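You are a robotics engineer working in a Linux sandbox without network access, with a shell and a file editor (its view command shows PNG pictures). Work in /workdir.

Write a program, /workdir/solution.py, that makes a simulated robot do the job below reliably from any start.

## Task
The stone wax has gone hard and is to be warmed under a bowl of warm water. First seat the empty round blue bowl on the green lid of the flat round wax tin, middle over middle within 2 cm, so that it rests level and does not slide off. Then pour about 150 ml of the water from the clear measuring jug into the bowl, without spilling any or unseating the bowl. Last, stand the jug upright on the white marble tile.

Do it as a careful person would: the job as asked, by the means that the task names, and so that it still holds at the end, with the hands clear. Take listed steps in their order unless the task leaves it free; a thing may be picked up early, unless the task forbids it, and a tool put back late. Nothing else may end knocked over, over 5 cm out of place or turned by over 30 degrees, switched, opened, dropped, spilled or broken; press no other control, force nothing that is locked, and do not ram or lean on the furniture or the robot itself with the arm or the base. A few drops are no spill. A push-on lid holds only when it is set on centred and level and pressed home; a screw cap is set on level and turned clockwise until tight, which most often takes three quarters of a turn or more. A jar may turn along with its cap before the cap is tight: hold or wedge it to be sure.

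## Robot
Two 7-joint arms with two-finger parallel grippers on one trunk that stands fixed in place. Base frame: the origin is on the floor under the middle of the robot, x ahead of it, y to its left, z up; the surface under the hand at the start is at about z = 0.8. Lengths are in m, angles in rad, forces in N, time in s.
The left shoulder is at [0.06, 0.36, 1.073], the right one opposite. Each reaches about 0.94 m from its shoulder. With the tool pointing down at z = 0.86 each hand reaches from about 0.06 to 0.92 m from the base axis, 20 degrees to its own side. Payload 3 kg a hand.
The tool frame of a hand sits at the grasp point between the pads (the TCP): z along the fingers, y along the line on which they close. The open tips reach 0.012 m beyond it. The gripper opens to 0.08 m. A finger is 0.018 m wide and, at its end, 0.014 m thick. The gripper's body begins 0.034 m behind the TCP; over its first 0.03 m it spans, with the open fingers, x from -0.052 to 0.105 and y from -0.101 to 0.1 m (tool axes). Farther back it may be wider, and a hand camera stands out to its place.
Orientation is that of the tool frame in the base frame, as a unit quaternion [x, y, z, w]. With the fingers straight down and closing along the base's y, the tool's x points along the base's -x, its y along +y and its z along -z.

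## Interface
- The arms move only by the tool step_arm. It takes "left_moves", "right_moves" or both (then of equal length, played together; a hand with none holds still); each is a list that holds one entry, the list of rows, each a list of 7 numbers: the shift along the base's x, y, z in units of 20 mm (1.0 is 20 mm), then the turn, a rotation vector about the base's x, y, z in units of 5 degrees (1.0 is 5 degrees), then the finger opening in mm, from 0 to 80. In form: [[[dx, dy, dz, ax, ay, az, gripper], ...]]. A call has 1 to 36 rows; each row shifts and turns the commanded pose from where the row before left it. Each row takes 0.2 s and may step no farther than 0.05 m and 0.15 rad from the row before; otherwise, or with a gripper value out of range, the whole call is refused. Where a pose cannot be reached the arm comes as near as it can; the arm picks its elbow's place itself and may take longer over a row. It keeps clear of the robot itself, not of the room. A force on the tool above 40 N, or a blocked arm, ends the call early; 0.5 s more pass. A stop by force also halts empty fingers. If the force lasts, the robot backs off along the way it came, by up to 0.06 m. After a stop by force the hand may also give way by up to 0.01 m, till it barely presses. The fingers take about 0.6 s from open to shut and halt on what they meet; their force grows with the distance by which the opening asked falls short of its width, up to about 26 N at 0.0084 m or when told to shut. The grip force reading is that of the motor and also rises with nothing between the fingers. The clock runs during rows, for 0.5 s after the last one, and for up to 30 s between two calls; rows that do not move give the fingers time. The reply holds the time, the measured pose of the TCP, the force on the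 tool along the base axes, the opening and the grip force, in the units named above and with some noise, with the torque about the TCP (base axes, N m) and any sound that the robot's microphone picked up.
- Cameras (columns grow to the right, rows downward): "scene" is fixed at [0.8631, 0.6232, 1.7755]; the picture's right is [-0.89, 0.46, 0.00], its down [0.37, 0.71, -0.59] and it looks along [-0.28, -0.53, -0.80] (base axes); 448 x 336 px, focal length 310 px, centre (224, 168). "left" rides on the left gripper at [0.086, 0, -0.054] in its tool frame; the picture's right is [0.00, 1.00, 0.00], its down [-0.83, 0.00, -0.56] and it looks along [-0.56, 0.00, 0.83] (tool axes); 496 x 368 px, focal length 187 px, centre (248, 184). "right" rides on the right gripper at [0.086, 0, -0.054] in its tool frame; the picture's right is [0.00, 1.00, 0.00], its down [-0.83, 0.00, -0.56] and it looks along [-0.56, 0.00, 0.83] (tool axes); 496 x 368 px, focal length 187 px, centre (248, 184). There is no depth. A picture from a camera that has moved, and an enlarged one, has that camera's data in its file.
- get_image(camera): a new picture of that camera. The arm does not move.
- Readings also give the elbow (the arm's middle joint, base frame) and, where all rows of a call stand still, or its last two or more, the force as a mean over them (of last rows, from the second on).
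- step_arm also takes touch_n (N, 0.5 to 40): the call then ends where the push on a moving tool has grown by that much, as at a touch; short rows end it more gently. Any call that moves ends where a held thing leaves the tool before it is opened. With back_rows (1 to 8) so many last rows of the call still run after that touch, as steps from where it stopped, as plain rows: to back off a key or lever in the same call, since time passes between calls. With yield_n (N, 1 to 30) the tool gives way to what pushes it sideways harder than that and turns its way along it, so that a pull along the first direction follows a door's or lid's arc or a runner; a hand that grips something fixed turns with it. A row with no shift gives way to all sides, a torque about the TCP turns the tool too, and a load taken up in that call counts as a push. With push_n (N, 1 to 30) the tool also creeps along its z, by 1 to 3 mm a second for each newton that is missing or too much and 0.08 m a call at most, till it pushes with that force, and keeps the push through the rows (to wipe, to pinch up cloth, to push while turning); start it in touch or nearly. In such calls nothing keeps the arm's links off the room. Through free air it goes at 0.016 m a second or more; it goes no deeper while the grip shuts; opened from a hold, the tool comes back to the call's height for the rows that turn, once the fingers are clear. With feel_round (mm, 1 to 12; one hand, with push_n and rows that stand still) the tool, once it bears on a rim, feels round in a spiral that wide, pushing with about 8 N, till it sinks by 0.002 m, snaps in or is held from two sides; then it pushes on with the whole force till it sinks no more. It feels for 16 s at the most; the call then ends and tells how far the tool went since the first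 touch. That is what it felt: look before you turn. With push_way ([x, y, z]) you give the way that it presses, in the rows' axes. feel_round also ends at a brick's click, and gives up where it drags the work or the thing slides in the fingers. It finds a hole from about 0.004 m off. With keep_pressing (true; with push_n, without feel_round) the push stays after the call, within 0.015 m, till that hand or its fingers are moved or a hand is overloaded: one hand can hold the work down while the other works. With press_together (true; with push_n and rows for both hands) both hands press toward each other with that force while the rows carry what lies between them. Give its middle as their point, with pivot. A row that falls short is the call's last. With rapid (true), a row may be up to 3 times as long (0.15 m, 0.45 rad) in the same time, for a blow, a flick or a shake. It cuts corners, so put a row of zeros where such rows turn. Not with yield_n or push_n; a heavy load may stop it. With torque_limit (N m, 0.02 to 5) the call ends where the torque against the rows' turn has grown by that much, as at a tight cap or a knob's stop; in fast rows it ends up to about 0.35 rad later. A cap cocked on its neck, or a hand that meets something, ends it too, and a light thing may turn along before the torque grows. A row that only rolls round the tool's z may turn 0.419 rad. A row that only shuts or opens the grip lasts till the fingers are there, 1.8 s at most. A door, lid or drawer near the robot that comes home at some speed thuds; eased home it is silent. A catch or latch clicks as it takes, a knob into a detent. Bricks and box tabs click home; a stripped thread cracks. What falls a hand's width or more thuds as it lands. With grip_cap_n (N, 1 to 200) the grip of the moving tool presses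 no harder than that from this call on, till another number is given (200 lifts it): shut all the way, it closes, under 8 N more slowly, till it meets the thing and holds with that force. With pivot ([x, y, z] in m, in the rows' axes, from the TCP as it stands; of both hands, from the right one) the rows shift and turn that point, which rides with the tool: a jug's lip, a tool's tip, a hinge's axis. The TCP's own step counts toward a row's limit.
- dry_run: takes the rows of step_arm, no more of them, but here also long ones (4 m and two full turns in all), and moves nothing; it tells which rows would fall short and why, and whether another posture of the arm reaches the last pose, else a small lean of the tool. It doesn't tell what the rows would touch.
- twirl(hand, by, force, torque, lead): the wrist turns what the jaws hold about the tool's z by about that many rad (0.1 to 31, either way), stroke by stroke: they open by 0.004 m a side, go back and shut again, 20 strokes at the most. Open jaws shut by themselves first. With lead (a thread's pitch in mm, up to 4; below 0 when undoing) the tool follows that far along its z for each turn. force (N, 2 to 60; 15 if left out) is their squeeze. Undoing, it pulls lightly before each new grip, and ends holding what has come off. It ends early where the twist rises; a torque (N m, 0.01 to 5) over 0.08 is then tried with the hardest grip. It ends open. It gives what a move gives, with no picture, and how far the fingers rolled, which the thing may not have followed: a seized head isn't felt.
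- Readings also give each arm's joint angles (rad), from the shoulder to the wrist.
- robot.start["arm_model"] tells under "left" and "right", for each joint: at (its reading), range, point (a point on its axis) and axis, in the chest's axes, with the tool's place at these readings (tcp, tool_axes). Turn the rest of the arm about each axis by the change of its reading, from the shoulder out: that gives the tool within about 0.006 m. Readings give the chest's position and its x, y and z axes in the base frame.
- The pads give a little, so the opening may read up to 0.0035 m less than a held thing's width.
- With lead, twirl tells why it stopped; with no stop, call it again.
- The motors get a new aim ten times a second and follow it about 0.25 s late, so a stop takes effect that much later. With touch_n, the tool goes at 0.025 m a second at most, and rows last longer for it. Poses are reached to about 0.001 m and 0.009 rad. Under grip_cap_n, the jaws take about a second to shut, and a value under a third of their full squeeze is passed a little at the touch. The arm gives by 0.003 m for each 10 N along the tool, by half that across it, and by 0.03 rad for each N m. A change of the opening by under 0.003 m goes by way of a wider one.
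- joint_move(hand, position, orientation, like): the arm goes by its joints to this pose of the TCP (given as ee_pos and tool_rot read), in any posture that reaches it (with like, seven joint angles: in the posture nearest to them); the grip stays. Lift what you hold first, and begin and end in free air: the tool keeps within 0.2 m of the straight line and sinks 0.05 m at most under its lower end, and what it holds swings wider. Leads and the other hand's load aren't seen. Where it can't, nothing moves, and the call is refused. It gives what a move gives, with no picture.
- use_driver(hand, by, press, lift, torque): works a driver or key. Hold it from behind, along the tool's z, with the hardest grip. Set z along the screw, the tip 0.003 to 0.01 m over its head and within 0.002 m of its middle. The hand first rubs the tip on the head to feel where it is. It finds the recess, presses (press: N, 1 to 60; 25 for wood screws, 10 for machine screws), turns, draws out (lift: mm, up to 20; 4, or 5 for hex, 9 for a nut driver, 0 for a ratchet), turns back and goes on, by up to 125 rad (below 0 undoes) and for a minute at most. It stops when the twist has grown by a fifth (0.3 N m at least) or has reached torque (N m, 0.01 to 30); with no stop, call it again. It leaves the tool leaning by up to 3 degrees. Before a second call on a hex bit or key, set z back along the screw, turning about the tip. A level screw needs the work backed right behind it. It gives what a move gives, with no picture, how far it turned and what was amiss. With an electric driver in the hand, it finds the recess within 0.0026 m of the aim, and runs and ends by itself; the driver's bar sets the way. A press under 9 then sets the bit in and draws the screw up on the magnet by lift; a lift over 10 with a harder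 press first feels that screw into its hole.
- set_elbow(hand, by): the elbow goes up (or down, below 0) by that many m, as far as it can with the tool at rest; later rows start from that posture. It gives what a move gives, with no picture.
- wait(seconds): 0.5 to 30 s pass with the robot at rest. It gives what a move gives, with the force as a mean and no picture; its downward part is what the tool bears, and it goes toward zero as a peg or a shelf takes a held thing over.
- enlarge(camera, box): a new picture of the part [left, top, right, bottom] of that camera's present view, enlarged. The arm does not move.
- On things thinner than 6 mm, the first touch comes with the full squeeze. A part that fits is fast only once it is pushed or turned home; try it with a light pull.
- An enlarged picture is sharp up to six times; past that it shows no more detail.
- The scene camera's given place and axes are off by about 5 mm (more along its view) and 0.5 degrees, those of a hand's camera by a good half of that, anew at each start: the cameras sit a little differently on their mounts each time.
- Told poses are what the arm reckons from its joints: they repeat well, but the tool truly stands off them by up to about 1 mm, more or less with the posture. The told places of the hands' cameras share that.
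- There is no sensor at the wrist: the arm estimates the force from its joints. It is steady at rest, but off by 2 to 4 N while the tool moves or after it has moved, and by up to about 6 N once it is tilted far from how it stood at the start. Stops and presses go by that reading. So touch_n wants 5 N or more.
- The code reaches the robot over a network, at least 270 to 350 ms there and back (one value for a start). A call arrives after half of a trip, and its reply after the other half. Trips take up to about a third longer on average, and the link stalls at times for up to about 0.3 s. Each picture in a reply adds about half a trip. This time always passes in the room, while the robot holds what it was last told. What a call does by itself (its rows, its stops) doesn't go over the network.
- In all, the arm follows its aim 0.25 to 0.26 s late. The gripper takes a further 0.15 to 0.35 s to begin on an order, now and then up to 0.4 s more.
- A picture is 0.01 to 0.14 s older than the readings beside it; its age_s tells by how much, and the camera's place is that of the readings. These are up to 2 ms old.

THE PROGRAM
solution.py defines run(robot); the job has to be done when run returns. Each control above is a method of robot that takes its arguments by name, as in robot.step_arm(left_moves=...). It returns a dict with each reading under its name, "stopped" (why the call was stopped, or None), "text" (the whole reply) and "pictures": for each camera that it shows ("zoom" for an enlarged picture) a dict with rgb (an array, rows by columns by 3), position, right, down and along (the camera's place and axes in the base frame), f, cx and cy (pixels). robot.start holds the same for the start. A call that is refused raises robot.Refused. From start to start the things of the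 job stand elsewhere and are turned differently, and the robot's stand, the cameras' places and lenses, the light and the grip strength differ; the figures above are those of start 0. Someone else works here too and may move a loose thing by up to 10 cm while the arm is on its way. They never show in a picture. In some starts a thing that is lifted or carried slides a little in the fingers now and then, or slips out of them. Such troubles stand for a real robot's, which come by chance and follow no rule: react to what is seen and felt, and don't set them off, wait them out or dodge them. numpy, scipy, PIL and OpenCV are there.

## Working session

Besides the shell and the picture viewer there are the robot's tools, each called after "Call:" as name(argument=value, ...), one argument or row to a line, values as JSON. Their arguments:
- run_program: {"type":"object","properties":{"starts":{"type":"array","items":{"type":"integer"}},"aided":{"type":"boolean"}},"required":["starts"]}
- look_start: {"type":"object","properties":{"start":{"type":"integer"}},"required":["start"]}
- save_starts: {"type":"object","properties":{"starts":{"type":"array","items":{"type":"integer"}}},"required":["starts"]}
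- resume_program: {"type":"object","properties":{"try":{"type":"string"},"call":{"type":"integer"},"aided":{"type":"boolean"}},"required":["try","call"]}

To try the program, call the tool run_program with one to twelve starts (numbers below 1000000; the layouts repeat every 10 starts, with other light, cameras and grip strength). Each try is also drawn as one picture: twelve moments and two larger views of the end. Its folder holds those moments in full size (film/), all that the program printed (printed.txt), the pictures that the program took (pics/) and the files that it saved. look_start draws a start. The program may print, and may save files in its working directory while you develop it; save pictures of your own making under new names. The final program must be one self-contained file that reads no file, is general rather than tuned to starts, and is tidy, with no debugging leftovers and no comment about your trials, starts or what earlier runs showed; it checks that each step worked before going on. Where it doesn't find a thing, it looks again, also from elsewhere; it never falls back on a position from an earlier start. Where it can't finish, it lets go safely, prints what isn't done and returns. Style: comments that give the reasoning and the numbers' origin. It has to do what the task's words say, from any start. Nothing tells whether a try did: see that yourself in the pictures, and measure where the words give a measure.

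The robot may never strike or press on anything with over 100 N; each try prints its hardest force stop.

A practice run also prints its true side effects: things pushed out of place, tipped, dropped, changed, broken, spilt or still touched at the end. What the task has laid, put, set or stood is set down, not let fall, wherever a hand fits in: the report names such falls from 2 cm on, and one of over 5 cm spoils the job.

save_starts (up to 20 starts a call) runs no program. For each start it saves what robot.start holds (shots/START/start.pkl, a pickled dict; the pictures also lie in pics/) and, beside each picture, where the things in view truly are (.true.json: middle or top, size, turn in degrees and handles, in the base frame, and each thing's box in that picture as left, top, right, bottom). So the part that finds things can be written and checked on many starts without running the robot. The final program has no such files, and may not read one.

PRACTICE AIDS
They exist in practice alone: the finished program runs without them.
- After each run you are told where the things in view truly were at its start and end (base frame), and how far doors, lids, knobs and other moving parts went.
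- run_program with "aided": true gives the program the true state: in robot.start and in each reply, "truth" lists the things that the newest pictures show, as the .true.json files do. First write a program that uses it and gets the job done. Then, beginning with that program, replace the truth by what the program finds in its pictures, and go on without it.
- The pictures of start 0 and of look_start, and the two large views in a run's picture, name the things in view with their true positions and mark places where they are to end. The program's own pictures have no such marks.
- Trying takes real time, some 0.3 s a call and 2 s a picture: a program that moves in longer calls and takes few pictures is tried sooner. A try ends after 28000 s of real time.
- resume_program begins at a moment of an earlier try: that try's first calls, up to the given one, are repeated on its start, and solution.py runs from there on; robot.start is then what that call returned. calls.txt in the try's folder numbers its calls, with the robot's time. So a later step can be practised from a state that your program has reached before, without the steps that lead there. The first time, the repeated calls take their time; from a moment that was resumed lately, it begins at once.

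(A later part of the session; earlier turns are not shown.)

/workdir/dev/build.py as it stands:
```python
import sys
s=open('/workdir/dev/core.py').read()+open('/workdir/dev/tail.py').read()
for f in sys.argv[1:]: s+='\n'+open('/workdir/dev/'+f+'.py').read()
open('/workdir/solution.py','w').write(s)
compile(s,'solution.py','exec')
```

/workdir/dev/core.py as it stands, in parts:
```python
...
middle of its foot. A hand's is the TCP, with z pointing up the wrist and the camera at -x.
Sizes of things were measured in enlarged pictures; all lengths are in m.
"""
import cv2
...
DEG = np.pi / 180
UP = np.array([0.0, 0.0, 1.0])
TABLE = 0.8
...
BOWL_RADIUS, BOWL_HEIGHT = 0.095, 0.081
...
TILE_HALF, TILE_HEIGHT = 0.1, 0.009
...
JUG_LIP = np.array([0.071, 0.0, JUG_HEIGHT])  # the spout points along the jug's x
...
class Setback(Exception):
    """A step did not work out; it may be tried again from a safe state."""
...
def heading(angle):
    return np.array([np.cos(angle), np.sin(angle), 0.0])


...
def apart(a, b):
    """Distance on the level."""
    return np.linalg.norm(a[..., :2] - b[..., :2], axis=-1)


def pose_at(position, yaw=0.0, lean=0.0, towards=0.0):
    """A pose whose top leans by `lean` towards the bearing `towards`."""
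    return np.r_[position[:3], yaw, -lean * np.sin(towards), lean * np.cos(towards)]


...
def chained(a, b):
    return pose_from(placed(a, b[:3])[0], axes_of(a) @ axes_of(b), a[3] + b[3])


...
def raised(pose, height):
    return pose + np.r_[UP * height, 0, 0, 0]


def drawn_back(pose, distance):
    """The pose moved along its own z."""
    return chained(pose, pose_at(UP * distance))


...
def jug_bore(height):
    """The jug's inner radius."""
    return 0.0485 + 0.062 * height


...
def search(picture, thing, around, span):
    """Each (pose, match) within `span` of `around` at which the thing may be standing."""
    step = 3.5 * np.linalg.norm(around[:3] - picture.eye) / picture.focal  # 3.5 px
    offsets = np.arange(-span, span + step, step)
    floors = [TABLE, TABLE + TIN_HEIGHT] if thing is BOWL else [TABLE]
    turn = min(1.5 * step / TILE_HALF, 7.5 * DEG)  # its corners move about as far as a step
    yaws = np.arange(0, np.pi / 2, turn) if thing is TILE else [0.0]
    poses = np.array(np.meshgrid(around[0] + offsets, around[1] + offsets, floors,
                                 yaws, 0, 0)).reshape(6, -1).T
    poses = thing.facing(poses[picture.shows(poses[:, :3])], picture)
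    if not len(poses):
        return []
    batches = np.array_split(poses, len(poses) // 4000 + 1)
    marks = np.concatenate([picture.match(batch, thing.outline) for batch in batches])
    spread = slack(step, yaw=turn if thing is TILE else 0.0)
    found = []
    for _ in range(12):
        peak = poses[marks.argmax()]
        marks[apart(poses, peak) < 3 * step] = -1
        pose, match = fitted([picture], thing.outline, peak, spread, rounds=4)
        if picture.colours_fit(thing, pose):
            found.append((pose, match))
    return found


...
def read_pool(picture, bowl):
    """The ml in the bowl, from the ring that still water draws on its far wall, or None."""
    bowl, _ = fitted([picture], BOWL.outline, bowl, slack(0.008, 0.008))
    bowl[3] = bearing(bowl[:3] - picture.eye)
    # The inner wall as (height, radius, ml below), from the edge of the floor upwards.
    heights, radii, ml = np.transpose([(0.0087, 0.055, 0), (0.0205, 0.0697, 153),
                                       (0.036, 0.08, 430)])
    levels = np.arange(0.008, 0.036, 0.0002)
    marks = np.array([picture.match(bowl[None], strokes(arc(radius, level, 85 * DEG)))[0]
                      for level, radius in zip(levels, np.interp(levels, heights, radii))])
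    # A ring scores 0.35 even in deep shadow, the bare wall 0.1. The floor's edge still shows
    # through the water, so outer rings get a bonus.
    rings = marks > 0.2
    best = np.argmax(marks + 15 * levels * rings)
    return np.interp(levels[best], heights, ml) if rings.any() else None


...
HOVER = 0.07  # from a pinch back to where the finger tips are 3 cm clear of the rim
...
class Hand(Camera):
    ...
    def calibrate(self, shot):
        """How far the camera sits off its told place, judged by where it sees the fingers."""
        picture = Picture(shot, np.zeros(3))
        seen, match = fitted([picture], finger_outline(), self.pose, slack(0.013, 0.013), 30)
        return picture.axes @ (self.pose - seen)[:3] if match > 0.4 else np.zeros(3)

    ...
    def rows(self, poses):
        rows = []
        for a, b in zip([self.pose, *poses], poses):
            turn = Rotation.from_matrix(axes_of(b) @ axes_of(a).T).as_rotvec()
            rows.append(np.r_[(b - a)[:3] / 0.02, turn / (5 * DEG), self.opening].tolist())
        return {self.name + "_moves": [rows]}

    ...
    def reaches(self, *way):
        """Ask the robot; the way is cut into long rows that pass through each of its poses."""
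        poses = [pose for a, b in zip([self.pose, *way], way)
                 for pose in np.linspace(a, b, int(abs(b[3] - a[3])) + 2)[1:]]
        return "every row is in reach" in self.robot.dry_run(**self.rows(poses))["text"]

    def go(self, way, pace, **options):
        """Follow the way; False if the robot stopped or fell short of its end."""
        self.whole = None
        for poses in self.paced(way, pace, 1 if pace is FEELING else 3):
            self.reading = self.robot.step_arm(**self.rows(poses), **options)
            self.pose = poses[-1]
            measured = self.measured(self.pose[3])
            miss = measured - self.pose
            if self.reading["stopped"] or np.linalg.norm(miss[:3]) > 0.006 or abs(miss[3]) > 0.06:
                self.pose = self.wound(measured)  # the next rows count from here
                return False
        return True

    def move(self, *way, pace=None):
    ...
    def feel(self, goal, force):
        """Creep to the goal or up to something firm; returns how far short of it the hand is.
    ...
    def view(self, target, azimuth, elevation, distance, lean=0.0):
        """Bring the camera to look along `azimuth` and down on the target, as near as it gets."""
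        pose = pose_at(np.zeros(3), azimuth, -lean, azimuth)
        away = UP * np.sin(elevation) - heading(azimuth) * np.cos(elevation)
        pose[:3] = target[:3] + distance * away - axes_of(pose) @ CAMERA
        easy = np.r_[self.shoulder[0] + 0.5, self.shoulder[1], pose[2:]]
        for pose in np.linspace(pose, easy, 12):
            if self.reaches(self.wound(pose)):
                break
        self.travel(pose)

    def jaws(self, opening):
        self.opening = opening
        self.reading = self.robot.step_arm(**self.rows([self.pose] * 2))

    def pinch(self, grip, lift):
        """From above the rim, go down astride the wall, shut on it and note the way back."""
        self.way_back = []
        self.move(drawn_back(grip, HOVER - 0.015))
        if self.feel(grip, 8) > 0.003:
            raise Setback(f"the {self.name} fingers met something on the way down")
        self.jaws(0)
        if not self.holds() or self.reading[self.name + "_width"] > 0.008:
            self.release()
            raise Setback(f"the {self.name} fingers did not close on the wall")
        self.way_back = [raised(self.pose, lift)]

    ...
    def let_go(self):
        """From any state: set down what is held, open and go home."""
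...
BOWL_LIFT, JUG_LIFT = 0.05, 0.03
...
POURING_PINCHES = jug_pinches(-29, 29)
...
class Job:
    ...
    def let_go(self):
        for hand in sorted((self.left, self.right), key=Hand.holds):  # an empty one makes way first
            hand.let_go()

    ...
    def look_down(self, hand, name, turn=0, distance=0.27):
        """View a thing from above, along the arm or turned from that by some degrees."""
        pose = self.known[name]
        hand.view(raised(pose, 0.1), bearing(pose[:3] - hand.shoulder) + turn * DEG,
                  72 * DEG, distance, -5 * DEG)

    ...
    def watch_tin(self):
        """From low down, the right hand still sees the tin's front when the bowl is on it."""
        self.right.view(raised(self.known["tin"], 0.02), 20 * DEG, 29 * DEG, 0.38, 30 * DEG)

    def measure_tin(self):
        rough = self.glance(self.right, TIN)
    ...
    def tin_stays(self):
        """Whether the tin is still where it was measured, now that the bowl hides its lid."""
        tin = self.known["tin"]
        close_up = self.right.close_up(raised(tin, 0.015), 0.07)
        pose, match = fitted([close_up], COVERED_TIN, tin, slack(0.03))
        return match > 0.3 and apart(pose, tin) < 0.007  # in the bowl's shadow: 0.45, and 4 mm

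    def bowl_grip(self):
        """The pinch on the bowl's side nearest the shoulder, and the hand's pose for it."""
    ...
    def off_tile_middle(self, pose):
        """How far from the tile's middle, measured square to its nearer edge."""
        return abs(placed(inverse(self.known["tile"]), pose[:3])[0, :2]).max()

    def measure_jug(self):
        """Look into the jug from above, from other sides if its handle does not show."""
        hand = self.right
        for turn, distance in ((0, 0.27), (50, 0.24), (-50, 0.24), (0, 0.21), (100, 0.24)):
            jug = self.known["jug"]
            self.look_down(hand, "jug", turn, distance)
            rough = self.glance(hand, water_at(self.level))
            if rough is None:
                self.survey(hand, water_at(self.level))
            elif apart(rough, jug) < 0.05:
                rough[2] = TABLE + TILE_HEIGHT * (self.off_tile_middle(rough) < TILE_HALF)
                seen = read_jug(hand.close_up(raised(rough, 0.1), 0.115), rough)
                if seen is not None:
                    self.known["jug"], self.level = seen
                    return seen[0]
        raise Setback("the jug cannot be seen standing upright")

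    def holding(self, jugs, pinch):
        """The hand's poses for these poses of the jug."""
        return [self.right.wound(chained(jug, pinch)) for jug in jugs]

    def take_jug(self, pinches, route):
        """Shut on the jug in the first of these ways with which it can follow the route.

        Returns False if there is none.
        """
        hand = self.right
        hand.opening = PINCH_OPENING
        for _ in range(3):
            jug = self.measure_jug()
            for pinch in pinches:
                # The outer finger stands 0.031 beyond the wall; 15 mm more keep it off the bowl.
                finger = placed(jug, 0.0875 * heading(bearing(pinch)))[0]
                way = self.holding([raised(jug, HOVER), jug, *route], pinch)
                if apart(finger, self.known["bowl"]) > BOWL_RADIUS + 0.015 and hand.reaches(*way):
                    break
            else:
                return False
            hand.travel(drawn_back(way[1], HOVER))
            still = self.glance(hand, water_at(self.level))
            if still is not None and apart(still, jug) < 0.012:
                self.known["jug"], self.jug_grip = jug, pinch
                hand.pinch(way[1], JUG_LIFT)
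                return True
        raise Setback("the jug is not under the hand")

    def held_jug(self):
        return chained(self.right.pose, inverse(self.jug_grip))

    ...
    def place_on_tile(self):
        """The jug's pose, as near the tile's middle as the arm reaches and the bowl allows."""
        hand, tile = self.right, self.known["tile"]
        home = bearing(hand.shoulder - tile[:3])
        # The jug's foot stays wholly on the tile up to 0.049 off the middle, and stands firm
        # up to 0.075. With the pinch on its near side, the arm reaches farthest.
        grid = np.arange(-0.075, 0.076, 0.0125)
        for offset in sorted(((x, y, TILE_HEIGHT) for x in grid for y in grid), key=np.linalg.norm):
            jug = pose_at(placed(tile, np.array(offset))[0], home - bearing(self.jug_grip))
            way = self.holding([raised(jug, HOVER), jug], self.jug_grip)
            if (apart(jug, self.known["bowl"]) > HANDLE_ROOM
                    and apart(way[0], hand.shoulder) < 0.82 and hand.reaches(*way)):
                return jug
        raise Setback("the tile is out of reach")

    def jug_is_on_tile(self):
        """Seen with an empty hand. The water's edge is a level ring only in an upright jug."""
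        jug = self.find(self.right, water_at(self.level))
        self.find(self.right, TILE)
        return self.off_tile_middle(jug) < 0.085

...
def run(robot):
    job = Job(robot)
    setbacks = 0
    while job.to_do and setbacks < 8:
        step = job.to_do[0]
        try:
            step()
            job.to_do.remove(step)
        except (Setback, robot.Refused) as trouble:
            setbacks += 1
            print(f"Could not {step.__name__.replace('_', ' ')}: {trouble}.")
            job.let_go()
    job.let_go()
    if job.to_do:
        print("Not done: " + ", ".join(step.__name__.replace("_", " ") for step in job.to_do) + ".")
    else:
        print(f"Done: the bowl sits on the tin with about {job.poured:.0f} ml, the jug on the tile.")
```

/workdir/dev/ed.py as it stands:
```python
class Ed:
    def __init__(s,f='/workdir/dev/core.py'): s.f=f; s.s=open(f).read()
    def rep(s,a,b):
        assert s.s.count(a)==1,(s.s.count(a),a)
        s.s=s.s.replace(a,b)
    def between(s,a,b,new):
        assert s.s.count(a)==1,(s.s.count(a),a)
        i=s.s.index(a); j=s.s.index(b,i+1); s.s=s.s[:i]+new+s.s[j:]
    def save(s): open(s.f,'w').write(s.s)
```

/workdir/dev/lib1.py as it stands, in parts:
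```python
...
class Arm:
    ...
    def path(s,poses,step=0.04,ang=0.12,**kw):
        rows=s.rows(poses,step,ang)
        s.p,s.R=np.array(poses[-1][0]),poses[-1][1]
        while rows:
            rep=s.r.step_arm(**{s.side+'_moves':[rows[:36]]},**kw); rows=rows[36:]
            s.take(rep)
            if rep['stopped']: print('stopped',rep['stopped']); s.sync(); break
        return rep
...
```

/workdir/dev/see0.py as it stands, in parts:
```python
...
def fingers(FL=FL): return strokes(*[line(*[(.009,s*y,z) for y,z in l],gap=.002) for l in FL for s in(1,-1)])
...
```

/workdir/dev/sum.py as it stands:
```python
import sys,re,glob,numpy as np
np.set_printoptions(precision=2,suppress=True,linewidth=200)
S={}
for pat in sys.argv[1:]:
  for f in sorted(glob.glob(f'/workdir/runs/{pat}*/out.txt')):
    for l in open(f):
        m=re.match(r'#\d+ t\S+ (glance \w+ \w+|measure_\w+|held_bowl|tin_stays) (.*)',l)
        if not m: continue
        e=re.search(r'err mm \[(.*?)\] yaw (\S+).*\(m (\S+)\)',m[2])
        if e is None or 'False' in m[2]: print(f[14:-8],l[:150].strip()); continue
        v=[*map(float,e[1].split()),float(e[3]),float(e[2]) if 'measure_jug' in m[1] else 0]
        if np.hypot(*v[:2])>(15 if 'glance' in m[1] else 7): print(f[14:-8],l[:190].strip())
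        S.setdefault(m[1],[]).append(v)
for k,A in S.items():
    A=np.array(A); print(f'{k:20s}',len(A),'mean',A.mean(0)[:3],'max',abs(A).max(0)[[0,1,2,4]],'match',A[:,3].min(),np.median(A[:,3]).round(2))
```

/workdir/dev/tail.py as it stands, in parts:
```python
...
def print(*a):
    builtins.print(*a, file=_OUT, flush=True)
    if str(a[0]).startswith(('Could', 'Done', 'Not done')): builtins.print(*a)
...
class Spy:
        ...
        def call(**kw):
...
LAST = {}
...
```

```bash
cd /workdir; cat runs/026_start0/out.txt
```

```text
#0 t0.0 calibrate [-2.7759  3.8668 -7.3449] (m 0.82)
#0 t0.0 calibrate [-0.5168 -1.2286 -2.2003] (m 0.72)
#0 t0.0 > let_go left
   #1 t2.6 left rows 8 [0.4489 0.5002 1.1503] F [ 0.6 -0.8  0.1] w 0.08 q7 -0.258 
#1 t2.6 > let_go right
   #2 t5.9 right rows 11 [ 0.4499 -0.5     1.1504] F [ 0.5  1.2 -1.2] w 0.08 q7 -0.257 
tin x 0.58 ['####L', '####L', '####L', '####L', '####L']
tin x 0.65 ['####L', '####L', '####L', '###.L', '##..L']
tin x 0.72 ['####L', '####L', '##..L', '##..L', '....L']
tin x 0.78 ['##..L', '##..L', '##..L', '....L', '....L']
jug 0.47 -0.3 000000000000000000
jug 0.48 -0.58 000000000000000000
jug 0.68 -0.25 000000000000000000
jug 0.68 -0.58 000000000000000000
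jug 0.55 -0.2 000000000000000000
bowl x 0.45 ##.#
bowl x 0.55 ####
bowl x 0.7 ####
bowl x 0.85 ####
bowl x 0.95 ####
end t 5.9 cpu 1.0208309759999998
```

```bash
cd /workdir; cat > dev/reach.py <<'E'
def pour2(bowl, tilt, a0, a1):
    tilts = np.array([0, 45, 70]) * DEG
    azimuth = np.interp(tilt, tilts, [a0, a1, a1]) * DEG
    short = np.interp(tilt, tilts, [0.108, 0.038, 0.032])
    height = BOWL_HEIGHT + np.interp(tilt, tilts, [0.083, 0.062, 0.036])
    lip = pose_at(bowl[:3] - short * heading(azimuth) + height * UP, azimuth, tilt, azimuth)
    return chained(lip, pose_at(-JUG_LIP))
def HOOK(robot):
    job = Job(robot); job.let_go(); R, L = job.right, job.left
    raw = robot._r; R.robot = L.robot = raw
    for x, y in ((.72, .12), (.72, .2), (.78, .1), (.83, 0), (.83, .1)):
        bowl = pose_at([x, y, .832])
        for a0 in (105, 80, 55):
            o = []
            for a1 in (110, 125, 140, 155, 170, 185):
                route = [pour2(bowl, t * DEG, a0, a1) for t in (0, 15, 30, 45, 60, 70)]
                way = job.holding(route, POURING_PINCHES[0])
                poses = [pose for a, b in zip([R.pose, *way], way) for pose in np.linspace(a, b, int(abs(b[3] - a[3])) + 2)[1:]]
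                t = raw.dry_run(**R.rows(poses))['text']
                o.append('ok'.ljust(16) if 'every row is in' in t else (t.split('short: row')[1].split('(')[0] + '/%d' % len(poses)).replace(' ', '').ljust(16))
            print(x, y, a0, ''.join(o))
    for x in (.48, .5, .52):
        o = []
        for y in (.1, .25, .33, .4, .48, .56):
            job.known['bowl'] = pose_at([x, y, .8]); p, g = job.bowl_grip()
            o.append('#' if L.reaches(drawn_back(g, .085), g, raised(g, .05)) else '.')
        print('bowl x', x, ''.join(o))
E
python dev/build.py reach
```

```text
(no output)
```

Call:
run_program(
  starts=[0],
  aided=true,
)

```text
start 0: the program ran to its end; ended at 49 s after 110 calls; force stops 0; side effects: none; picture: runs/027_start0/film.png
truly, at the start (base frame, m): water bowl middle [0.681, 0.431, 0.84], turned 85.0 degrees; wax tin lid middle [0.653, 0.05, 0.825], turned -90.0 degrees; measuring jug middle [0.617, -0.45, 0.872], turned -19.0 degrees; marble floor tile middle [0.821, -0.174, 0.804], turned 153.0 degrees
truly, at the end (base frame, m): water bowl middle [0.681, 0.431, 0.84], turned 85.0 degrees; wax tin lid middle [0.653, 0.05, 0.825], turned -90.0 degrees; measuring jug middle [0.617, -0.45, 0.872], turned -19.0 degrees; marble floor tile middle [0.821, -0.174, 0.804], turned 153.0 degrees
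```

```bash
cd /workdir; tail -22 runs/027_start0/out.txt
```

```text
   #1 t2.6 left rows 8 [0.4494 0.5001 1.1499] F [ 0.5 -0.6  0.1] w 0.08 q7 -0.258 
#1 t2.6 > let_go right
   #2 t5.9 right rows 11 [ 0.4497 -0.4999  1.1508] F [ 0.7  1.1 -0.9] w 0.08 q7 -0.257 
0.72 0.12 105 5,6/6           ok              ok              3,4/6           2,3,4/6         2,3,4/6         
0.72 0.12 80 5,6/6           ok              ok              ok              3,4/6           3,4/6           
0.72 0.12 55 6,7/7           ok              ok              ok              5/7             4,5/7           
0.72 0.2 105 3,4,5,6/6       3,4,5,6/6       2,3,4,5,6/6     2,3,4,5,6/6     2,3,4,5,6/6     2,3,4,5,6/6     
0.72 0.2 80 4,5,6/6         3,4,5,6/6       3,4,5,6/6       3,4,5,6/6       3,4,5,6/6       2,3,4,5,6/6     
0.72 0.2 55 5,6,7/7         4,5,6,7/7       4,5,6,7/7       4,5,6,7/7       4,5,6,7/7       4,5,6,7/7       
0.78 0.1 105 3,4,5,6/6       2,3,4,5,6/6     2,3,4,5/6       2,3,4,5/6       2,3,4,5/6       2,3,4,5,6/6     
0.78 0.1 80 4,5,6/6         3,4,5,6/6       3,4,5/6         3,4,5/6         2,3,4,5/6       2,3,4,5,6/6     
0.78 0.1 55 5,6,7/7         5,6,7/7         4,5,6/7         4,5,6/7         4,5,6/7         4,5,6,7/7       
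0.83 0 105 1,2,3,4,5,6/6   1,2,3,4,5,6/6   1,2,3,4,5/6     1,2,3,4,5/6     1,2,3,4,5/6     1,2,3,4,5,6/6   
0.83 0 80 3,4,5,6/6       3,4,5,6/6       3,4,5/6         2,3,4,5/6       2,3,4,5/6       2,3,4,5,6/6     
0.83 0 55 5,6,7/7         4,5,6,7/7       4,5,6/7         4,5,6/7         4,5,6/7         4,5,6,7/7       
0.83 0.1 105 1,2,3,4,5,6/6   1,2,3,4,5,6/6   1,2,3,4,5,6/6   1,2,3,4,5,6/6   1,2,3,4,5,6/6   1,2,3,4,5,6/6   
0.83 0.1 80 3,4,5,6/6       2,3,4,5,6/6     2,3,4,5,6/6     2,3,4,5,6/6     2,3,4,5,6/6     2,3,4,5,6/6     
0.83 0.1 55 4,5,6,7/7       4,5,6,7/7       4,5,6,7/7       4,5,6,7/7       3,4,5,6,7/7     3,4,5,6,7/7     
bowl x 0.48 ######
bowl x 0.5 ######
bowl x 0.52 ######
end t 5.9 cpu 0.70284322
```

```bash
cd /workdir; cat > /tmp/e.py <<'E'
import sys; sys.path.insert(0,'/workdir/dev')
from ed import Ed
e=Ed()
e.rep('''Sizes of things were measured in enlarged pictures; all lengths are in m.
"""''','''Sizes of things were measured in enlarged pictures; all lengths are in m. A match is the
share of an outline that lies on edges: 0.5 to 0.9 for a thing in plain view, and up to
about 0.3 by chance. The least matches asked for lie between, lower where a part is hidden.
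"""''')
e.rep('''        return match > 0.3 and apart(pose, tin) < 0.007  # in the bowl's shadow: 0.45, and 4 mm''',
      '''        return match > 0.3 and apart(pose, tin) < 0.007  # in the shadow the fit is good to 4 mm''')
e.rep('''    """The jug's inner radius."""''','''    """The jug's inner radius, which widens from 48.5 mm at the foot to 57.5 mm at the rim."""''')
e.rep('''    for _ in range(12):
        peak = poses[marks.argmax()]''','''    for _ in range(12):  # the best dozen of the grid leave room for the look-alikes
        peak = poses[marks.argmax()]''')
e.rep('''    # A ring scores 0.35 even in deep shadow, the bare wall 0.1. The floor's edge still shows
    # through the water, so outer rings get a bonus.''','''    # The smooth wall has no chance edges, so a ring in deep shadow may count with little. The
    # floor's edge still shows through the water: rings get a bonus of 0.15 for each cm higher.''')
e.rep('''    # The inner wall as (height, radius, ml below), from the edge of the floor upwards.''',
      '''    # The inner wall from the floor's edge up, as (height, radius, ml that fill it so far).''')
e.rep('''        """How far the camera sits off its told place, judged by where it sees the fingers."""''',
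      '''        """How far the camera sits off its told place, judged by where it sees the fingers.

        The mounts are off by some 3 mm, more along the view; the search allows four times that.
        """''')
e.rep('''            if self.reading["stopped"] or np.linalg.norm(miss[:3]) > 0.006''','''            # Twice what the arm gives under its load and lags behind at the end of a call.
            if self.reading["stopped"] or np.linalg.norm(miss[:3]) > 0.006''')
e.rep('''        self.move(drawn_back(grip, HOVER - 0.015))
        if self.feel(grip, 8) > 0.003:''','''        self.move(drawn_back(grip, HOVER - 0.015))
        if self.feel(grip, 8) > 0.003:  # 8 N: twice the drift of the force reading''')
e.rep('''self.reading[self.name + "_width"] > 0.008:
''','''self.reading[self.name + "_width"] > 0.008:  # two walls thick
''')
e.rep('''        easy = np.r_[self.shoulder[0] + 0.5, self.shoulder[1], pose[2:]]
''','''        easy = np.r_[self.shoulder[0] + 0.5, self.shoulder[1], pose[2:]]  # at half of its reach
''')
e.rep('''        """View a thing from above, along the arm or turned from that by some degrees."""''',
      '''        """View a thing from above, along the arm or turned from that by some degrees.

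        At 72 deg it shows clear of the fingers, which stay 15 cm over the jug.
        """''')
e.rep('''        """From low down, the right hand still sees the tin's front when the bowl is on it."""''',
      '''        """From low down, the right hand still sees the tin's front when the bowl is on it.

        The bowl overhangs it by 5 cm; leaning back keeps the wrist from the other hand.
        """''')
e.rep('''            elif apart(rough, jug) < 0.05:''','''            elif apart(rough, jug) < 0.05:  # else it is too far aside for this view''')
e.rep('''            if still is not None and apart(still, jug) < 0.012:''','''            if still is not None and apart(still, jug) < 0.012:  # within the fingers' play''')
e.rep('''        # up to 0.075. With the pinch on its near side, the arm reaches farthest.''',
      '''        # up to 0.075. With the pinch on its near side the arm reaches farthest: pointing down
        # at this height, to 0.82 from the shoulder.''')
e.rep('''        return self.off_tile_middle(jug) < 0.085''','''        return self.off_tile_middle(jug) < TILE_HALF - 0.015  # or it would tip off the edge''')
e.rep('''    while job.to_do and setbacks < 8:''','''    while job.to_do and setbacks < 8:  # about two more attempts for each step''')
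e.save()
E
python /tmp/e.py; awk 'length>100 {print FILENAME": "FNR": "length}' dev/core.py; python -m pyflakes dev/core.py 2>&1 | head; sed -n '395,760p' dev/core.py
```

```text
dev/core.py: 1035: 101
python3.13: No module named pyflakes
        # The middle of the last joint's range; the right arm is the left one's mirror image.
        self.easy_yaw = np.sign(self.shoulder[1]) * np.mean(model["range"][6])
        self.opening = 80
        self.pose = self.measured(0.0)
        self.home = pose_at([0.45, 0.5 * np.sign(self.shoulder[1]), 1.15])  # out of the way
        self.other = None
        self.way_back = []  # the poses that lead to where the load can be set down
        self.mount_error = self.calibrate(robot.start["pictures"][side])

    def calibrate(self, shot):
        """How far the camera sits off its told place, judged by where it sees the fingers.

        The mounts are off by some 3 mm, more along the view; the search allows four times that.
        """
        picture = Picture(shot, np.zeros(3))
        seen, match = fitted([picture], finger_outline(), self.pose, slack(0.013, 0.013), 30)
        return picture.axes @ (self.pose - seen)[:3] if match > 0.4 else np.zeros(3)

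    def measured(self, near):
        tool = Rotation.from_quat(self.reading[self.name + "_tool_rot"]).as_matrix()
        return pose_from(np.array(self.reading[self.name + "_ee_pos"]), tool * [-1, 1, -1], near)

    def holds(self):
        """The walls are 3 to 4 mm thick; empty fingers shut to nothing."""
        return self.opening == 0 and self.reading[self.name + "_width"] > 0.0012

    def wound(self, pose):
        """The same pose, with the yaw that is nearest to the middle of the wrist's range."""
        middle = bearing(pose[:3] - self.shoulder) + self.easy_yaw
        return np.r_[pose[:3], middle + wrapped(pose[3] - middle), pose[4:]]

    def rows(self, poses):
        rows = []
        for a, b in zip([self.pose, *poses], poses):
            turn = Rotation.from_matrix(axes_of(b) @ axes_of(a).T).as_rotvec()
            rows.append(np.r_[(b - a)[:3] / 0.02, turn / (5 * DEG), self.opening].tolist())
        return {self.name + "_moves": [rows]}

    def paced(self, way, pace, ramp):
        """For each call its poses along the way, which gather and lose speed over `ramp` rows."""
        way = np.array([self.pose, *way])
        legs = np.diff(way, axis=0)
        effort = np.maximum(np.linalg.norm(legs[:, :3], axis=1) / pace[0],
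                            (abs(legs[:, 3]) + np.linalg.norm(legs[:, 4:], axis=1)) / pace[1])
        marks = np.r_[0, np.cumsum(effort + 1e-9)]
        calls = int(marks[-1] // (36 - ramp)) + 1  # a call takes 36 rows
        count = np.arange(1, int(marks[-1] / calls) + ramp + 1)
        speed = np.minimum(np.minimum(count, count[::-1]), ramp)
        stops = (np.arange(calls)[:, None] + np.cumsum(speed) / speed.sum()) * marks[-1] / calls
        return np.stack([np.interp(stops, marks, column) for column in way.T], axis=-1)

    def reaches(self, *way):
        """Ask the robot; the way is cut into long rows that pass through each of its poses."""
        poses = [pose for a, b in zip([self.pose, *way], way)
                 for pose in np.linspace(a, b, int(abs(b[3] - a[3])) + 2)[1:]]
        return "every row is in reach" in self.robot.dry_run(**self.rows(poses))["text"]

    def go(self, way, pace, **options):
        """Follow the way; False if the robot stopped or fell short of its end."""
        self.whole = None
        for poses in self.paced(way, pace, 1 if pace is FEELING else 3):
            self.reading = self.robot.step_arm(**self.rows(poses), **options)
            self.pose = poses[-1]
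            measured = self.measured(self.pose[3])
            miss = measured - self.pose
            # Twice what the arm gives under its load and lags behind at the end of a call.
            if self.reading["stopped"] or np.linalg.norm(miss[:3]) > 0.006 or abs(miss[3]) > 0.06:
                self.pose = self.wound(measured)  # the next rows count from here
                return False
        return True

    def move(self, *way, pace=None):
        laden = self.holds()
        arrived = self.go(way, pace or (LADEN if laden else FREE))
        if laden and not self.holds():
            raise Setback(f"the {self.name} hand lost its load")
        if not arrived:
            raise Setback(f"the {self.name} hand did not arrive: "
                          + (self.reading["stopped"] or "out of reach"))

    def feel(self, goal, force):
        """Creep to the goal or up to something firm; returns how far short of it the hand is.

        The force reading wanders while the arm moves, so a stop counts only if the hand
        gets no farther at the next push.
        """
        for _ in range(5):
            before = self.pose
            self.go([goal], FEELING, touch_n=force)
            short = np.linalg.norm((goal - self.pose)[:3])
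            if min(short, np.linalg.norm((before - self.pose)[:3])) < 0.003:
                break
        return short

    def by_free_air(self, goal):
        goal = self.wound(goal)
        return [*(raised(pose, max(FREE_AIR - pose[2], 0)) for pose in (self.pose, goal)), goal]

    def travel(self, goal):
        """Take the empty hand there; the other one makes way unless it is at work."""
        if not self.other.holds() and apart(self.other.pose, goal) < HANDS_APART:
            self.other.move(*self.other.by_free_air(self.other.home))
        if abs(self.wound(goal) - self.pose).max() > 0.005:
            self.move(*self.by_free_air(goal))

    def view(self, target, azimuth, elevation, distance, lean=0.0):
        """Bring the camera to look along `azimuth` and down on the target, as near as it gets."""
        pose = pose_at(np.zeros(3), azimuth, -lean, azimuth)
        away = UP * np.sin(elevation) - heading(azimuth) * np.cos(elevation)
        pose[:3] = target[:3] + distance * away - axes_of(pose) @ CAMERA
        easy = np.r_[self.shoulder[0] + 0.5, self.shoulder[1], pose[2:]]  # at half of its reach
        for pose in np.linspace(pose, easy, 12):
            if self.reaches(self.wound(pose)):
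                break
        self.travel(pose)

    def jaws(self, opening):
        self.opening = opening
        self.reading = self.robot.step_arm(**self.rows([self.pose] * 2))

    def pinch(self, grip, lift):
        """From above the rim, go down astride the wall, shut on it and note the way back."""
        self.way_back = []
        self.move(drawn_back(grip, HOVER - 0.015))
        if self.feel(grip, 8) > 0.003:  # 8 N: twice the drift of the force reading
            raise Setback(f"the {self.name} fingers met something on the way down")
        self.jaws(0)
        if not self.holds() or self.reading[self.name + "_width"] > 0.008:  # two walls thick
            self.release()
            raise Setback(f"the {self.name} fingers did not close on the wall")
        self.way_back = [raised(self.pose, lift)]

    def release(self):
        self.jaws(PINCH_OPENING)
        self.go([drawn_back(self.pose, HOVER)], LADEN)

    def let_go(self):
        """From any state: set down what is held, open and go home."""
        if self.holds() and self.way_back:
            self.go(self.way_back, LADEN)
        if self.holds():
            self.feel(raised(self.pose, -0.1), 5)
        if self.opening == 0:
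            self.release()
        self.go(self.by_free_air(self.home), FREE)


# ---------------------------------------------------------------- the job

# Loads are carried just over the tin and the tile, so that what slips out lands on its foot.
BOWL_LIFT, JUG_LIFT = 0.05, 0.03
# Places of the left hand that overlook its half of the table; the right one's mirror them.
VIEWPOINTS = [(0.56, 0.28, 1.22), (0.48, 0.4, 1.15), (0.66, 0.2, 1.15), (0.5, 0.15, 1.3)]
# Middle to middle, the bowl's rim and the tip of the jug's handle meet at 0.095 + 0.096.
HANDLE_ROOM = 0.19


def pinch_on(azimuth, radius, height, flare, quarter):
    """A hand's pose on a thing: astride its wall and in line with the wall's flare."""
    return pose_at(radius * heading(azimuth) + height * UP, azimuth + quarter * np.pi / 2,
                   flare, azimuth)


def bowl_pinch(azimuth):
    # 27 mm deep, so that the palm, 34 mm behind the TCP, just clears the rim.
    return pinch_on(azimuth, 0.0865, BOWL_HEIGHT - 0.027, 14 * DEG, 1)


def jug_pinches(*from_handle):
    # As deep as the palm allows, with the hand turned either way.
    return [pinch_on(np.pi + angle * DEG, 0.0565, JUG_HEIGHT - 0.03, 3.3 * DEG, quarter)
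            for angle in from_handle for quarter in (1, -1)]


# A finger fits 29 deg from the handle. There the tipped jug twists the pads least.
POURING_PINCHES = jug_pinches(-29, 29)
CARRYING_PINCHES = jug_pinches(-29, 29, -80, 80, -130, 130)


def pouring(bowl, tilt):
    """The jug's pose at this tilt, on the way from upright beside the bowl to pouring.

    The lip comes in from outside the rim to 35 mm short of the middle, and sinks so that
    the jug's wall stays 2 cm off the rim. Meanwhile the spout swings from the left
    towards the robot, which keeps the wrist within the arm's reach.
    """
    tilts = np.array([0, 45, 70]) * DEG
    azimuth = np.interp(tilt, tilts, [105, 140, 140]) * DEG
    short = np.interp(tilt, tilts, [0.108, 0.038, 0.032])
    height = BOWL_HEIGHT + np.interp(tilt, tilts, [0.083, 0.062, 0.036])
    lip = pose_at(bowl[:3] - short * heading(azimuth) + height * UP, azimuth, tilt, azimuth)
    return chained(lip, pose_at(-JUG_LIP))


def beside(bowl):
    """Where the carried jug makes ready to pour: far enough for its handle to swing round."""
    jug = chained(pouring(bowl, 0.0), pose_at([-0.06, 0.0, 0.0]))
    return raised(jug, TABLE + JUG_LIFT - jug[2])


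class Job:
    def __init__(self, robot):
        self.robot = robot
        self.left, self.right = Hand(robot, "left"), Hand(robot, "right")
        self.left.other, self.right.other = self.right, self.left
        self.scene = Camera(robot, "scene")
        self.known = {}  # where each thing was last seen, by name
        self.level = 0.04  # of the water in the jug; a guess that is near enough to find it
        self.at_first, self.poured = None, 0.0  # ml in the jug before pouring; in the bowl
        self.jug_grip = None  # the right hand's pose on the jug
        self.to_do = [self.find_the_things, self.seat_the_bowl, self.pour_the_water,
                      self.stand_the_jug, self.check_the_bowl]

    def let_go(self):
        for hand in sorted((self.left, self.right), key=Hand.holds):  # an empty one makes way first
            hand.let_go()

    # ---- finding

    def note(self, thing, candidates):
        """Take the best candidate for the thing's pose, if it is good enough; else None."""
        pose, match = max(candidates, key=lambda candidate: candidate[1], default=(None, 0.0))
        if match < thing.least_match:
            return None
        self.known[thing.name] = pose
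        return pose

    def glance(self, camera, thing):
        """Look for the thing without moving, well past the 10 cm that it may have been pushed."""
        picture, last = camera.picture(), self.known[thing.name]
        # Where it was last seen its outline is proof enough, whatever shadows do to its colours.
        stayed = fitted([picture], thing.outline, thing.facing(last, picture), slack(0.012), 6)
        return self.note(thing, [stayed, *search(picture, thing, last, 0.14)])

    def survey(self, hand, *things):
        """Look over the table from one place after another until all these things are seen."""
        side = np.sign(hand.shoulder[1])
        for x, y, z in VIEWPOINTS:
            hand.travel(pose_at([x, side * y, z]))
            picture, ahead = hand.picture(), np.array([x + 0.15, side * y, TABLE])
            things = [thing for thing in things
                      if self.note(thing, search(picture, thing, ahead, 0.5)) is None]
            if not things:
                return
        raise Setback("cannot find the " + " and the ".join(thing.name for thing in things))

    def look_down(self, hand, name, turn=0, distance=0.27):
        """View a thing from above, along the arm or turned from that by some degrees.

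        At 72 deg it shows clear of the fingers, which stay 15 cm over the jug.
        """
        pose = self.known[name]
        hand.view(raised(pose, 0.1), bearing(pose[:3] - hand.shoulder) + turn * DEG,
                  72 * DEG, distance, -5 * DEG)

    def find(self, hand, thing):
        """Look from where the empty hand is, then from three sides, then over the table."""
        for turn in (None, 0, 60, -60):
            if turn is not None:
                self.look_down(hand, thing.name, turn)
            if self.glance(hand, thing) is not None:
                break
        else:
            self.survey(hand, thing)
        return self.known[thing.name]

    def find_the_things(self):
        self.survey(self.right, TIN, TILE, water_at(self.level))
        self.survey(self.left, BOWL)

    # ---- the bowl

    def measure_bowl(self):
        """The free bowl's whole pose: it may stand on the table, on the tin or half on it."""
        hand = self.left
        for turn in (0, 60, -60):
            rough = drawn_back(self.find(hand, BOWL), BOWL_HEIGHT)
            rim, match = fitted([hand.close_up(rough, 0.125)], BOWL_RIM, rough,
                                slack(0.035, 0.04, lean=20 * DEG), 30)
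            bowl = drawn_back(rim, -BOWL_HEIGHT)
            if match > 0.55 and bowl[2] > TABLE - 0.012:
                # The fit is good to 4 deg and 5 mm; half on the tin the bowl leans by 20 deg.
                if np.hypot(*bowl[4:]) < 6 * DEG:
                    floor = TABLE + TIN_HEIGHT * (bowl[2] > TABLE + TIN_HEIGHT / 2)
                    bowl = pose_at([*rim[:2], floor])
                self.known["bowl"] = bowl
                return bowl
            self.look_down(hand, "bowl", turn)
        raise Setback("the bowl's rim cannot be made out")

    def watch_tin(self):
        """From low down, the right hand still sees the tin's front when the bowl is on it.

        The bowl overhangs it by 5 cm; leaning back keeps the wrist from the other hand.
        """
        self.right.view(raised(self.known["tin"], 0.02), 20 * DEG, 29 * DEG, 0.38, 30 * DEG)

    def measure_tin(self):
        rough = self.glance(self.right, TIN)
        if rough is not None:
            close_up = self.right.close_up(raised(rough, 0.015), 0.06)
            self.known["tin"], match = fitted([close_up], TIN.outline, rough, slack(0.012))
            if match > TIN.least_match:
                return self.known["tin"]
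        raise Setback("the tin cannot be seen")

    def tin_stays(self):
        """Whether the tin is still where it was measured, now that the bowl hides its lid."""
        tin = self.known["tin"]
        close_up = self.right.close_up(raised(tin, 0.015), 0.07)
        pose, match = fitted([close_up], COVERED_TIN, tin, slack(0.03))
        return match > 0.3 and apart(pose, tin) < 0.007  # in the shadow the fit is good to 4 mm

    def bowl_grip(self):
        """The pinch on the bowl's side nearest the shoulder, and the hand's pose for it."""
        bowl = self.known["bowl"]
        pinch = bowl_pinch(bearing(self.left.shoulder - bowl[:3]) - bowl[3])
        grip = self.left.wound(chained(bowl, pinch))
        # On a tipped bowl the hand follows only as far as leaves its body 2 cm over the table.
        grip[4:] *= min(26 * DEG / np.hypot(*grip[4:]), 1)
        return pinch, grip

    def take_bowl(self):
        """Hover over the rim until a new look finds it under the hand; then pinch and lift."""
        hand = self.left
        hand.opening = PINCH_OPENING
        for _ in range(4):
            hand.travel(drawn_back(self.bowl_grip()[1], HOVER + 0.015))
            self.measure_bowl()
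            pinch, grip = self.bowl_grip()
            if np.linalg.norm((drawn_back(grip, HOVER + 0.015) - hand.pose)[:3]) < 0.015:
                hand.pinch(grip, BOWL_LIFT)
                hand.move(*hand.way_back)
                return pinch
        raise Setback("the bowl is not under the hand")

    def held_bowl(self, pinch):
        """The hand's true pose on the bowl, which sags, twists and may have slid.

        The holding hand sees its rim from near, the watching hand sees it whole.
        """
        hand = self.left
        expected = drawn_back(chained(hand.pose, inverse(pinch)), BOWL_HEIGHT)
        pictures = [hand.picture(), self.right.close_up(expected, 0.12)]
        # It can only slide down, and by no more than the 39 mm up to the finger tips.
        rim, match = fitted(pictures, BOWL_RIM, raised(expected, -0.012),
                            slack(0.025, 0.03, lean=0.15), 30)
        if match < 0.35:
            raise Setback("the bowl does not hang as it was taken")
        return chained(inverse(drawn_back(rim, -BOWL_HEIGHT)), hand.pose)

    def seat_the_bowl(self):
        hand = self.left
        if apart(self.find(hand, BOWL), self.known["tin"]) > 0.15:  # nearer, it hides the tin
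            self.find(self.right, TIN)
        if apart(self.known["jug"], self.known["tin"]) < HANDLE_ROOM:
            self.make_room()
        self.watch_tin()
        pinch = self.take_bowl()

        def over_tin(aside, height):
            # The hand comes from the left and ends there, out of the other one's sight line.
            side = 110 * DEG
            foot = self.known["tin"][:3] + aside * heading(side) + height * UP
            return hand.wound(chained(pose_at(foot, side - bearing(pinch)), pinch))
```

```bash
cd /workdir; cat > /tmp/e.py <<'E'
import sys; sys.path.insert(0,'/workdir/dev')
from ed import Ed
e=Ed()
e.rep('''        print(f"Done: the bowl sits on the tin with about {job.poured:.0f} ml, the jug on the tile.")''',
      '''        print(f"Done: the bowl is on the tin with about {job.poured:.0f} ml, the jug on the tile.")''')
e.save()
E
python /tmp/e.py
cat > dev/drop.py <<'E'
# let the jug slip out once on each of its two carries
_cj = Job.carry_jug
def carry_jug(self, goal):
    step = self.to_do[0].__name__
    if step not in LAST:
        LAST[step] = 1; hand = self.right
        k = int(self.robot.start['pictures']['scene']['rgb'].sum()) % 4
        hand.move(raised(hand.pose, max(TABLE + JUG_LIFT - self.held_jug()[2], 0)))
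        end = self.holding([goal], self.jug_grip)[0]
        hand.move(hand.pose + (end - hand.pose) * [.3, .5, .7, .9][k])
        hand.jaws(22); hand.move(raised(hand.pose, .05)); hand.jaws(0)
        raise Setback('induced drop')
    _cj(self, goal)
Job.carry_jug = carry_jug
E
python dev/build.py nopour drop
```

```text
(no output)
```

Call:
run_program(
  starts=[50,53,56,59],
  aided=true,
)

```text
start 50: the program ran to its end; ended at 178 s after 113 calls; force stops 0; side effects: none; picture: runs/028_start50/film.png
truly, at the start (base frame, m): water bowl middle [0.681, 0.431, 0.84], turned 85.0 degrees; wax tin lid middle [0.653, 0.05, 0.825], turned -90.0 degrees; measuring jug middle [0.617, -0.45, 0.872], turned -19.0 degrees; marble floor tile middle [0.821, -0.174, 0.804], turned 153.0 degrees; stone wax tin middle [0.653, 0.05, 0.814], turned -90.0 degrees
truly, at the end (base frame, m): water bowl middle [0.65, 0.048, 0.872], turned 9.0 degrees; measuring jug middle [0.79, -0.196, 0.881], turned -114.0 degrees; marble floor tile middle [0.821, -0.174, 0.804], turned 153.0 degrees
truly, parts that move: left bench drawer slides from 0 (shut) to 360 (open) mm: 0 at the start, 0 to 0 on the way, 0 at the end; right bench drawer slides from 0 (shut) to 360 (open) mm: 0 at the start, 0 to 0 on the way, 0 at the end
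Could not pour the water: induced drop.
Could not stand the jug: induced drop.
Done: the bowl is on the tin with about 150 ml, the jug on the tile.

start 53: the program ran to its end; ended at 239 s after 144 calls; force stops 0; side effects: none; picture: runs/028_start53/film.png
truly, at the start (base frame, m): water bowl middle [0.828, 0.35, 0.84], turned -124.0 degrees; wax tin lid middle [0.7, -0.048, 0.825], turned -90.0 degrees; measuring jug middle [0.565, -0.452, 0.872], turned -28.0 degrees; marble floor tile middle [0.928, -0.322, 0.804], turned 163.0 degrees; stone wax tin middle [0.7, -0.048, 0.814], turned -90.0 degrees
truly, at the end (base frame, m): water bowl middle [0.698, -0.051, 0.872], turned 166.0 degrees; measuring jug middle [0.842, -0.311, 0.881], turned -96.0 degrees; marble floor tile middle [0.928, -0.322, 0.804], turned 163.0 degrees
truly, parts that move: left bench drawer slides from 0 (shut) to 360 (open) mm: 0 at the start, 0 to 0 on the way, 0 at the end; right bench drawer slides from 0 (shut) to 360 (open) mm: 0 at the start, 0 to 0 on the way, 0 at the end
Could not pour the water: induced drop.
Could not pour the water: the jug has slid too far to pour safely.
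Could not stand the jug: induced drop.
Done: the bowl is on the tin with about 150 ml, the jug on the tile.

start 56: the program ran to its end; ended at 170 s after 107 calls; force stops 0; side effects: none; picture: runs/028_start56/film.png
truly, at the start (base frame, m): water bowl middle [0.693, 0.369, 0.84], turned 35.0 degrees; wax tin lid middle [0.732, 0.0, 0.825], turned -90.0 degrees; measuring jug middle [0.605, -0.484, 0.872], turned -71.0 degrees; marble floor tile middle [0.936, -0.199, 0.804], turned 68.0 degrees; stone wax tin middle [0.732, 0.0, 0.814], turned -90.0 degrees
truly, at the end (base frame, m): water bowl middle [0.727, -0.001, 0.872], turned -36.0 degrees; measuring jug middle [0.868, -0.215, 0.881], turned -116.0 degrees; marble floor tile middle [0.936, -0.199, 0.804], turned 68.0 degrees
truly, parts that move: left bench drawer slides from 0 (shut) to 360 (open) mm: 0 at the start, 0 to 0 on the way, 0 at the end
Could not pour the water: induced drop.
Could not stand the jug: induced drop.
Done: the bowl is on the tin with about 150 ml, the jug on the tile.

start 59: the program ran to its end; ended at 181 s after 110 calls; force stops 0; side effects: none; picture: runs/028_start59/film.png
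truly, at the start (base frame, m): water bowl middle [0.79, 0.457, 0.84], turned 165.0 degrees; wax tin lid middle [0.695, 0.0, 0.825], turned -90.0 degrees; measuring jug middle [0.611, -0.17, 0.872], turned 95.0 degrees; marble floor tile middle [0.887, -0.172, 0.804], turned 152.0 degrees; stone wax tin middle [0.695, 0.0, 0.814], turned -90.0 degrees
truly, at the end (base frame, m): water bowl middle [0.693, 0.0, 0.872], turned 91.0 degrees; measuring jug middle [0.865, -0.204, 0.881], turned -130.0 degrees; marble floor tile middle [0.887, -0.172, 0.804], turned 152.0 degrees
truly, parts that move: left bench drawer slides from 0 (shut) to 360 (open) mm: 0 at the start, 0 to 0 on the way, 0 at the end
Could not pour the water: induced drop.
Could not stand the jug: induced drop.
Done: the bowl is on the tin with about 150 ml, the jug on the tile.
```

```bash
cd /workdir; python dev/sum.py 028; grep -B12 -A12 "slid too far" runs/028_start53/out.txt | cut -c1-170; grep -h level_in_hand runs/02[58]*/out.txt | awk '{print $4,$6}' | xargs -n8
```

```text
028_start50 #60 t95.5 glance right jug None (m 0.04)
028_start50 #73 t109.9 measure_jug [ 0.6775 -0.2741  0.8   ] lean 0.0 | err mm [-6.6 -3.9  4. ] yaw -1 true tilt 6.0 level 0.065 (m 0.64)
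028_start50 #107 t164.7 measure_bowl [0.6659 0.0292 0.832 ] lean 0.0 | err mm [ 15.9 -18.8   1. ] yaw -9 true tilt 0.0 (m 0.73)
028_start53 #121 t203.0 glance right jug None (m 0.02)
028_start53 #124 t206.7 glance right jug None (m 0.02)
028_start53 #127 t210.9 glance right jug None (m 0.04)
028_start53 #130 t217.0 glance right jug None (m 0.06)
028_start53 #135 t220.7 measure_bowl [ 0.7257 -0.0823  0.8   ] lean 0.0 | err mm [ 27.7 -31.3 -31. ] yaw -166 true tilt 0.0 (m 0.57)
028_start56 #60 t94.2 glance right jug [ 0.7157 -0.3218  0.8   ] lean 0.0 | err mm [-12.8 -12.5   0. ] yaw 102 true tilt 0.0 (m 0.49)
028_start56 #98 t155.4 glance left bowl [ 0.7599 -0.047   0.8   ] lean 0.0 | err mm [ 32.9 -46.  -31. ] yaw 162 true tilt 0.0 (m 0.70)
028_start56 #99 t155.4 measure_bowl [ 0.7374 -0.0144  0.832 ] lean 0.0 | err mm [ 10.4 -13.4   1. ] yaw 36 true tilt 0.0 (m 0.79)
028_start59 #69 t112.4 measure_jug [ 0.7352 -0.2373  0.8   ] lean 0.0 | err mm [-7.1 -5.5 10. ] yaw -2 true tilt 10.0 level 0.058 (m 0.63)
028_start59 #102 t167.8 glance left bowl [ 0.7279 -0.0469  0.8   ] lean 0.0 | err mm [ 34.9 -46.9 -31. ] yaw 33 true tilt 0.0 (m 0.63)
028_start59 #103 t167.8 measure_bowl [ 0.7141 -0.0295  0.8   ] lean 0.0 | err mm [ 21.1 -29.5 -31. ] yaw -91 true tilt 0.0 (m 0.71)
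glance left bowl     29 mean [ 1.02 -2.11 -1.52] max [34.9 46.9 31.   0. ] match 0.47 0.82
glance right tin     8 mean [0.06 0.36 0.  ] max [3.6 2.5 0.  0. ] match 0.74 0.79
measure_bowl         25 mean [ 3.22 -3.52 -1.76] max [27.7 31.3 31.   0. ] match 0.57 0.86
measure_tin          4 mean [-1.23 -0.8   0.  ] max [2.5 1.6 0.  0. ] match 0.88 0.88
held_bowl            8 mean [1.   0.89 2.38] max [2.8 3.5 4.6 0. ] match 0.58 0.6
tin_stays            8 mean [-1.36 -1.05  0.  ] max [2.9 2.  0.  0. ] match 0.7 0.74
glance right jug     26 mean [-1.02  2.22  0.73] max [12.8 13.2 10.   0. ] match 0.46 0.68
measure_jug          10 mean [-2.68 -0.34  1.8 ] max [ 7.1  5.5 10.   3. ] match 0.6 0.64
glance right tile    4 mean [-1.12 -1.03  0.  ] max [6.4 4.9 0.  0. ] match 0.46 0.61
#64 t104.7 glance right jug [ 0.6545 -0.3649  0.8   ] lean 0.0 | err mm [-3.6  2.4  0. ] yaw 98 true tilt 0.0 (m 0.67)
#65 t104.7 measure_jug [ 0.6568 -0.364   0.8   ] lean 0.0 | err mm [-1.4  3.3  0. ] yaw -1 true tilt 0.0 level 0.042 (m 0.73)
   #67 t109.5 right rows 10 [ 0.6659 -0.423   0.9858] F [-0.1 -0.8  1.1] w 0.0301 q7 -0.354 
#68 t109.5 glance right jug [ 0.6577 -0.3635  0.8   ] lean 0.0 | err mm [-0.5  3.8  0. ] yaw 94 true tilt 0.0 (m 0.67)
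#68 t109.5 > pinch right
   #69 t111.8 right rows 3 [ 0.6654 -0.4219  0.9705] F [-0.6  0.6  2.1] w 0.0301 q7 -0.358 
   #70 t115.5 right rows 14 [ 0.666  -0.4187  0.9165] F [-0.5  0.5  2.3] w 0.0301 q7 -0.374 
   #71 t117.1 right rows 2 [ 0.6663 -0.4186  0.9164] F [ 0.5  0.5 -0.8] w 0.0035 q7 -0.374 
#73 t117.1 level_in_hand 0.0440 (m 0.82)
   #74 t120.0 right rows 4 [ 0.6654 -0.419   0.9463] F [ 1.2  0.6 -4.6] w 0.0035 q7 -0.363 
   #75 t122.9 right rows 10 [ 0.7467 -0.3338  0.9467] F [-1.   0.  -1.9] w 0.0028 q7 0.164 
#77 t122.9 level_in_hand 0.0261 (m 0.51)
Could not pour the water: the jug has slid too far to pour safely.
#77 t122.9 > let_go left
   #78 t127.7 left rows 13 [0.4493 0.4991 1.1502] F [ 2.1 -0.8  1. ] w 0.0798 q7 -0.374 
#78 t127.7 > let_go right
   #79 t130.6 right rows 10 [ 0.6663 -0.4192  0.946 ] F [ 1.2  1.6 -0.8] w 0.0028 q7 -0.358 
   #80 t132.0 right rows 26 [ 0.6658 -0.4196  0.9456] F [ 0.  -0.2  0. ] w 0.0028 q7 -0.361 stopped in row 2 (right hand): the force on the tool changed by as much as was
#80 t132.0 > release right
   #81 t133.7 right rows 2 [ 0.6659 -0.4192  0.9458] F [-0.5  0.2  0.1] w 0.0297 q7 -0.36 
   #82 t135.9 right rows 7 [ 0.6661 -0.423   1.0154] F [-1.3  0.3  0. ] w 0.0297 q7 -0.34 
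   #83 t138.7 right rows 9 [ 0.4493 -0.4992  1.1498] F [-0.2  1.   0.4] w 0.0297 q7 -0.255 
#83 t138.7 > pour_the_water 
   #85 t142.5 left rows 13 [0.616  0.1754 1.1594] F [-0.2  1.2  0.2] w 0.0798 q7 -1.0 
#85 t142.5 > take_jug 
0.0449 0.75) 0.0428 0.73) 0.0453 0.64) 0.0436 0.68)
0.0449 0.77) 0.0415 0.79) 0.0452 0.83) 0.0423 0.82)
0.0446 0.62) 0.0428 0.65) 0.0444 0.77) 0.0470 0.82)
0.0421 0.86) 0.0443 0.78) 0.0440 0.82) 0.0261 0.51)
0.0438 0.80) 0.0423 0.81) 0.0445 0.77) 0.0439 0.77)
0.0409 0.76) 0.0454 0.78) 0.0482 0.85) 0.0398 0.85)
```

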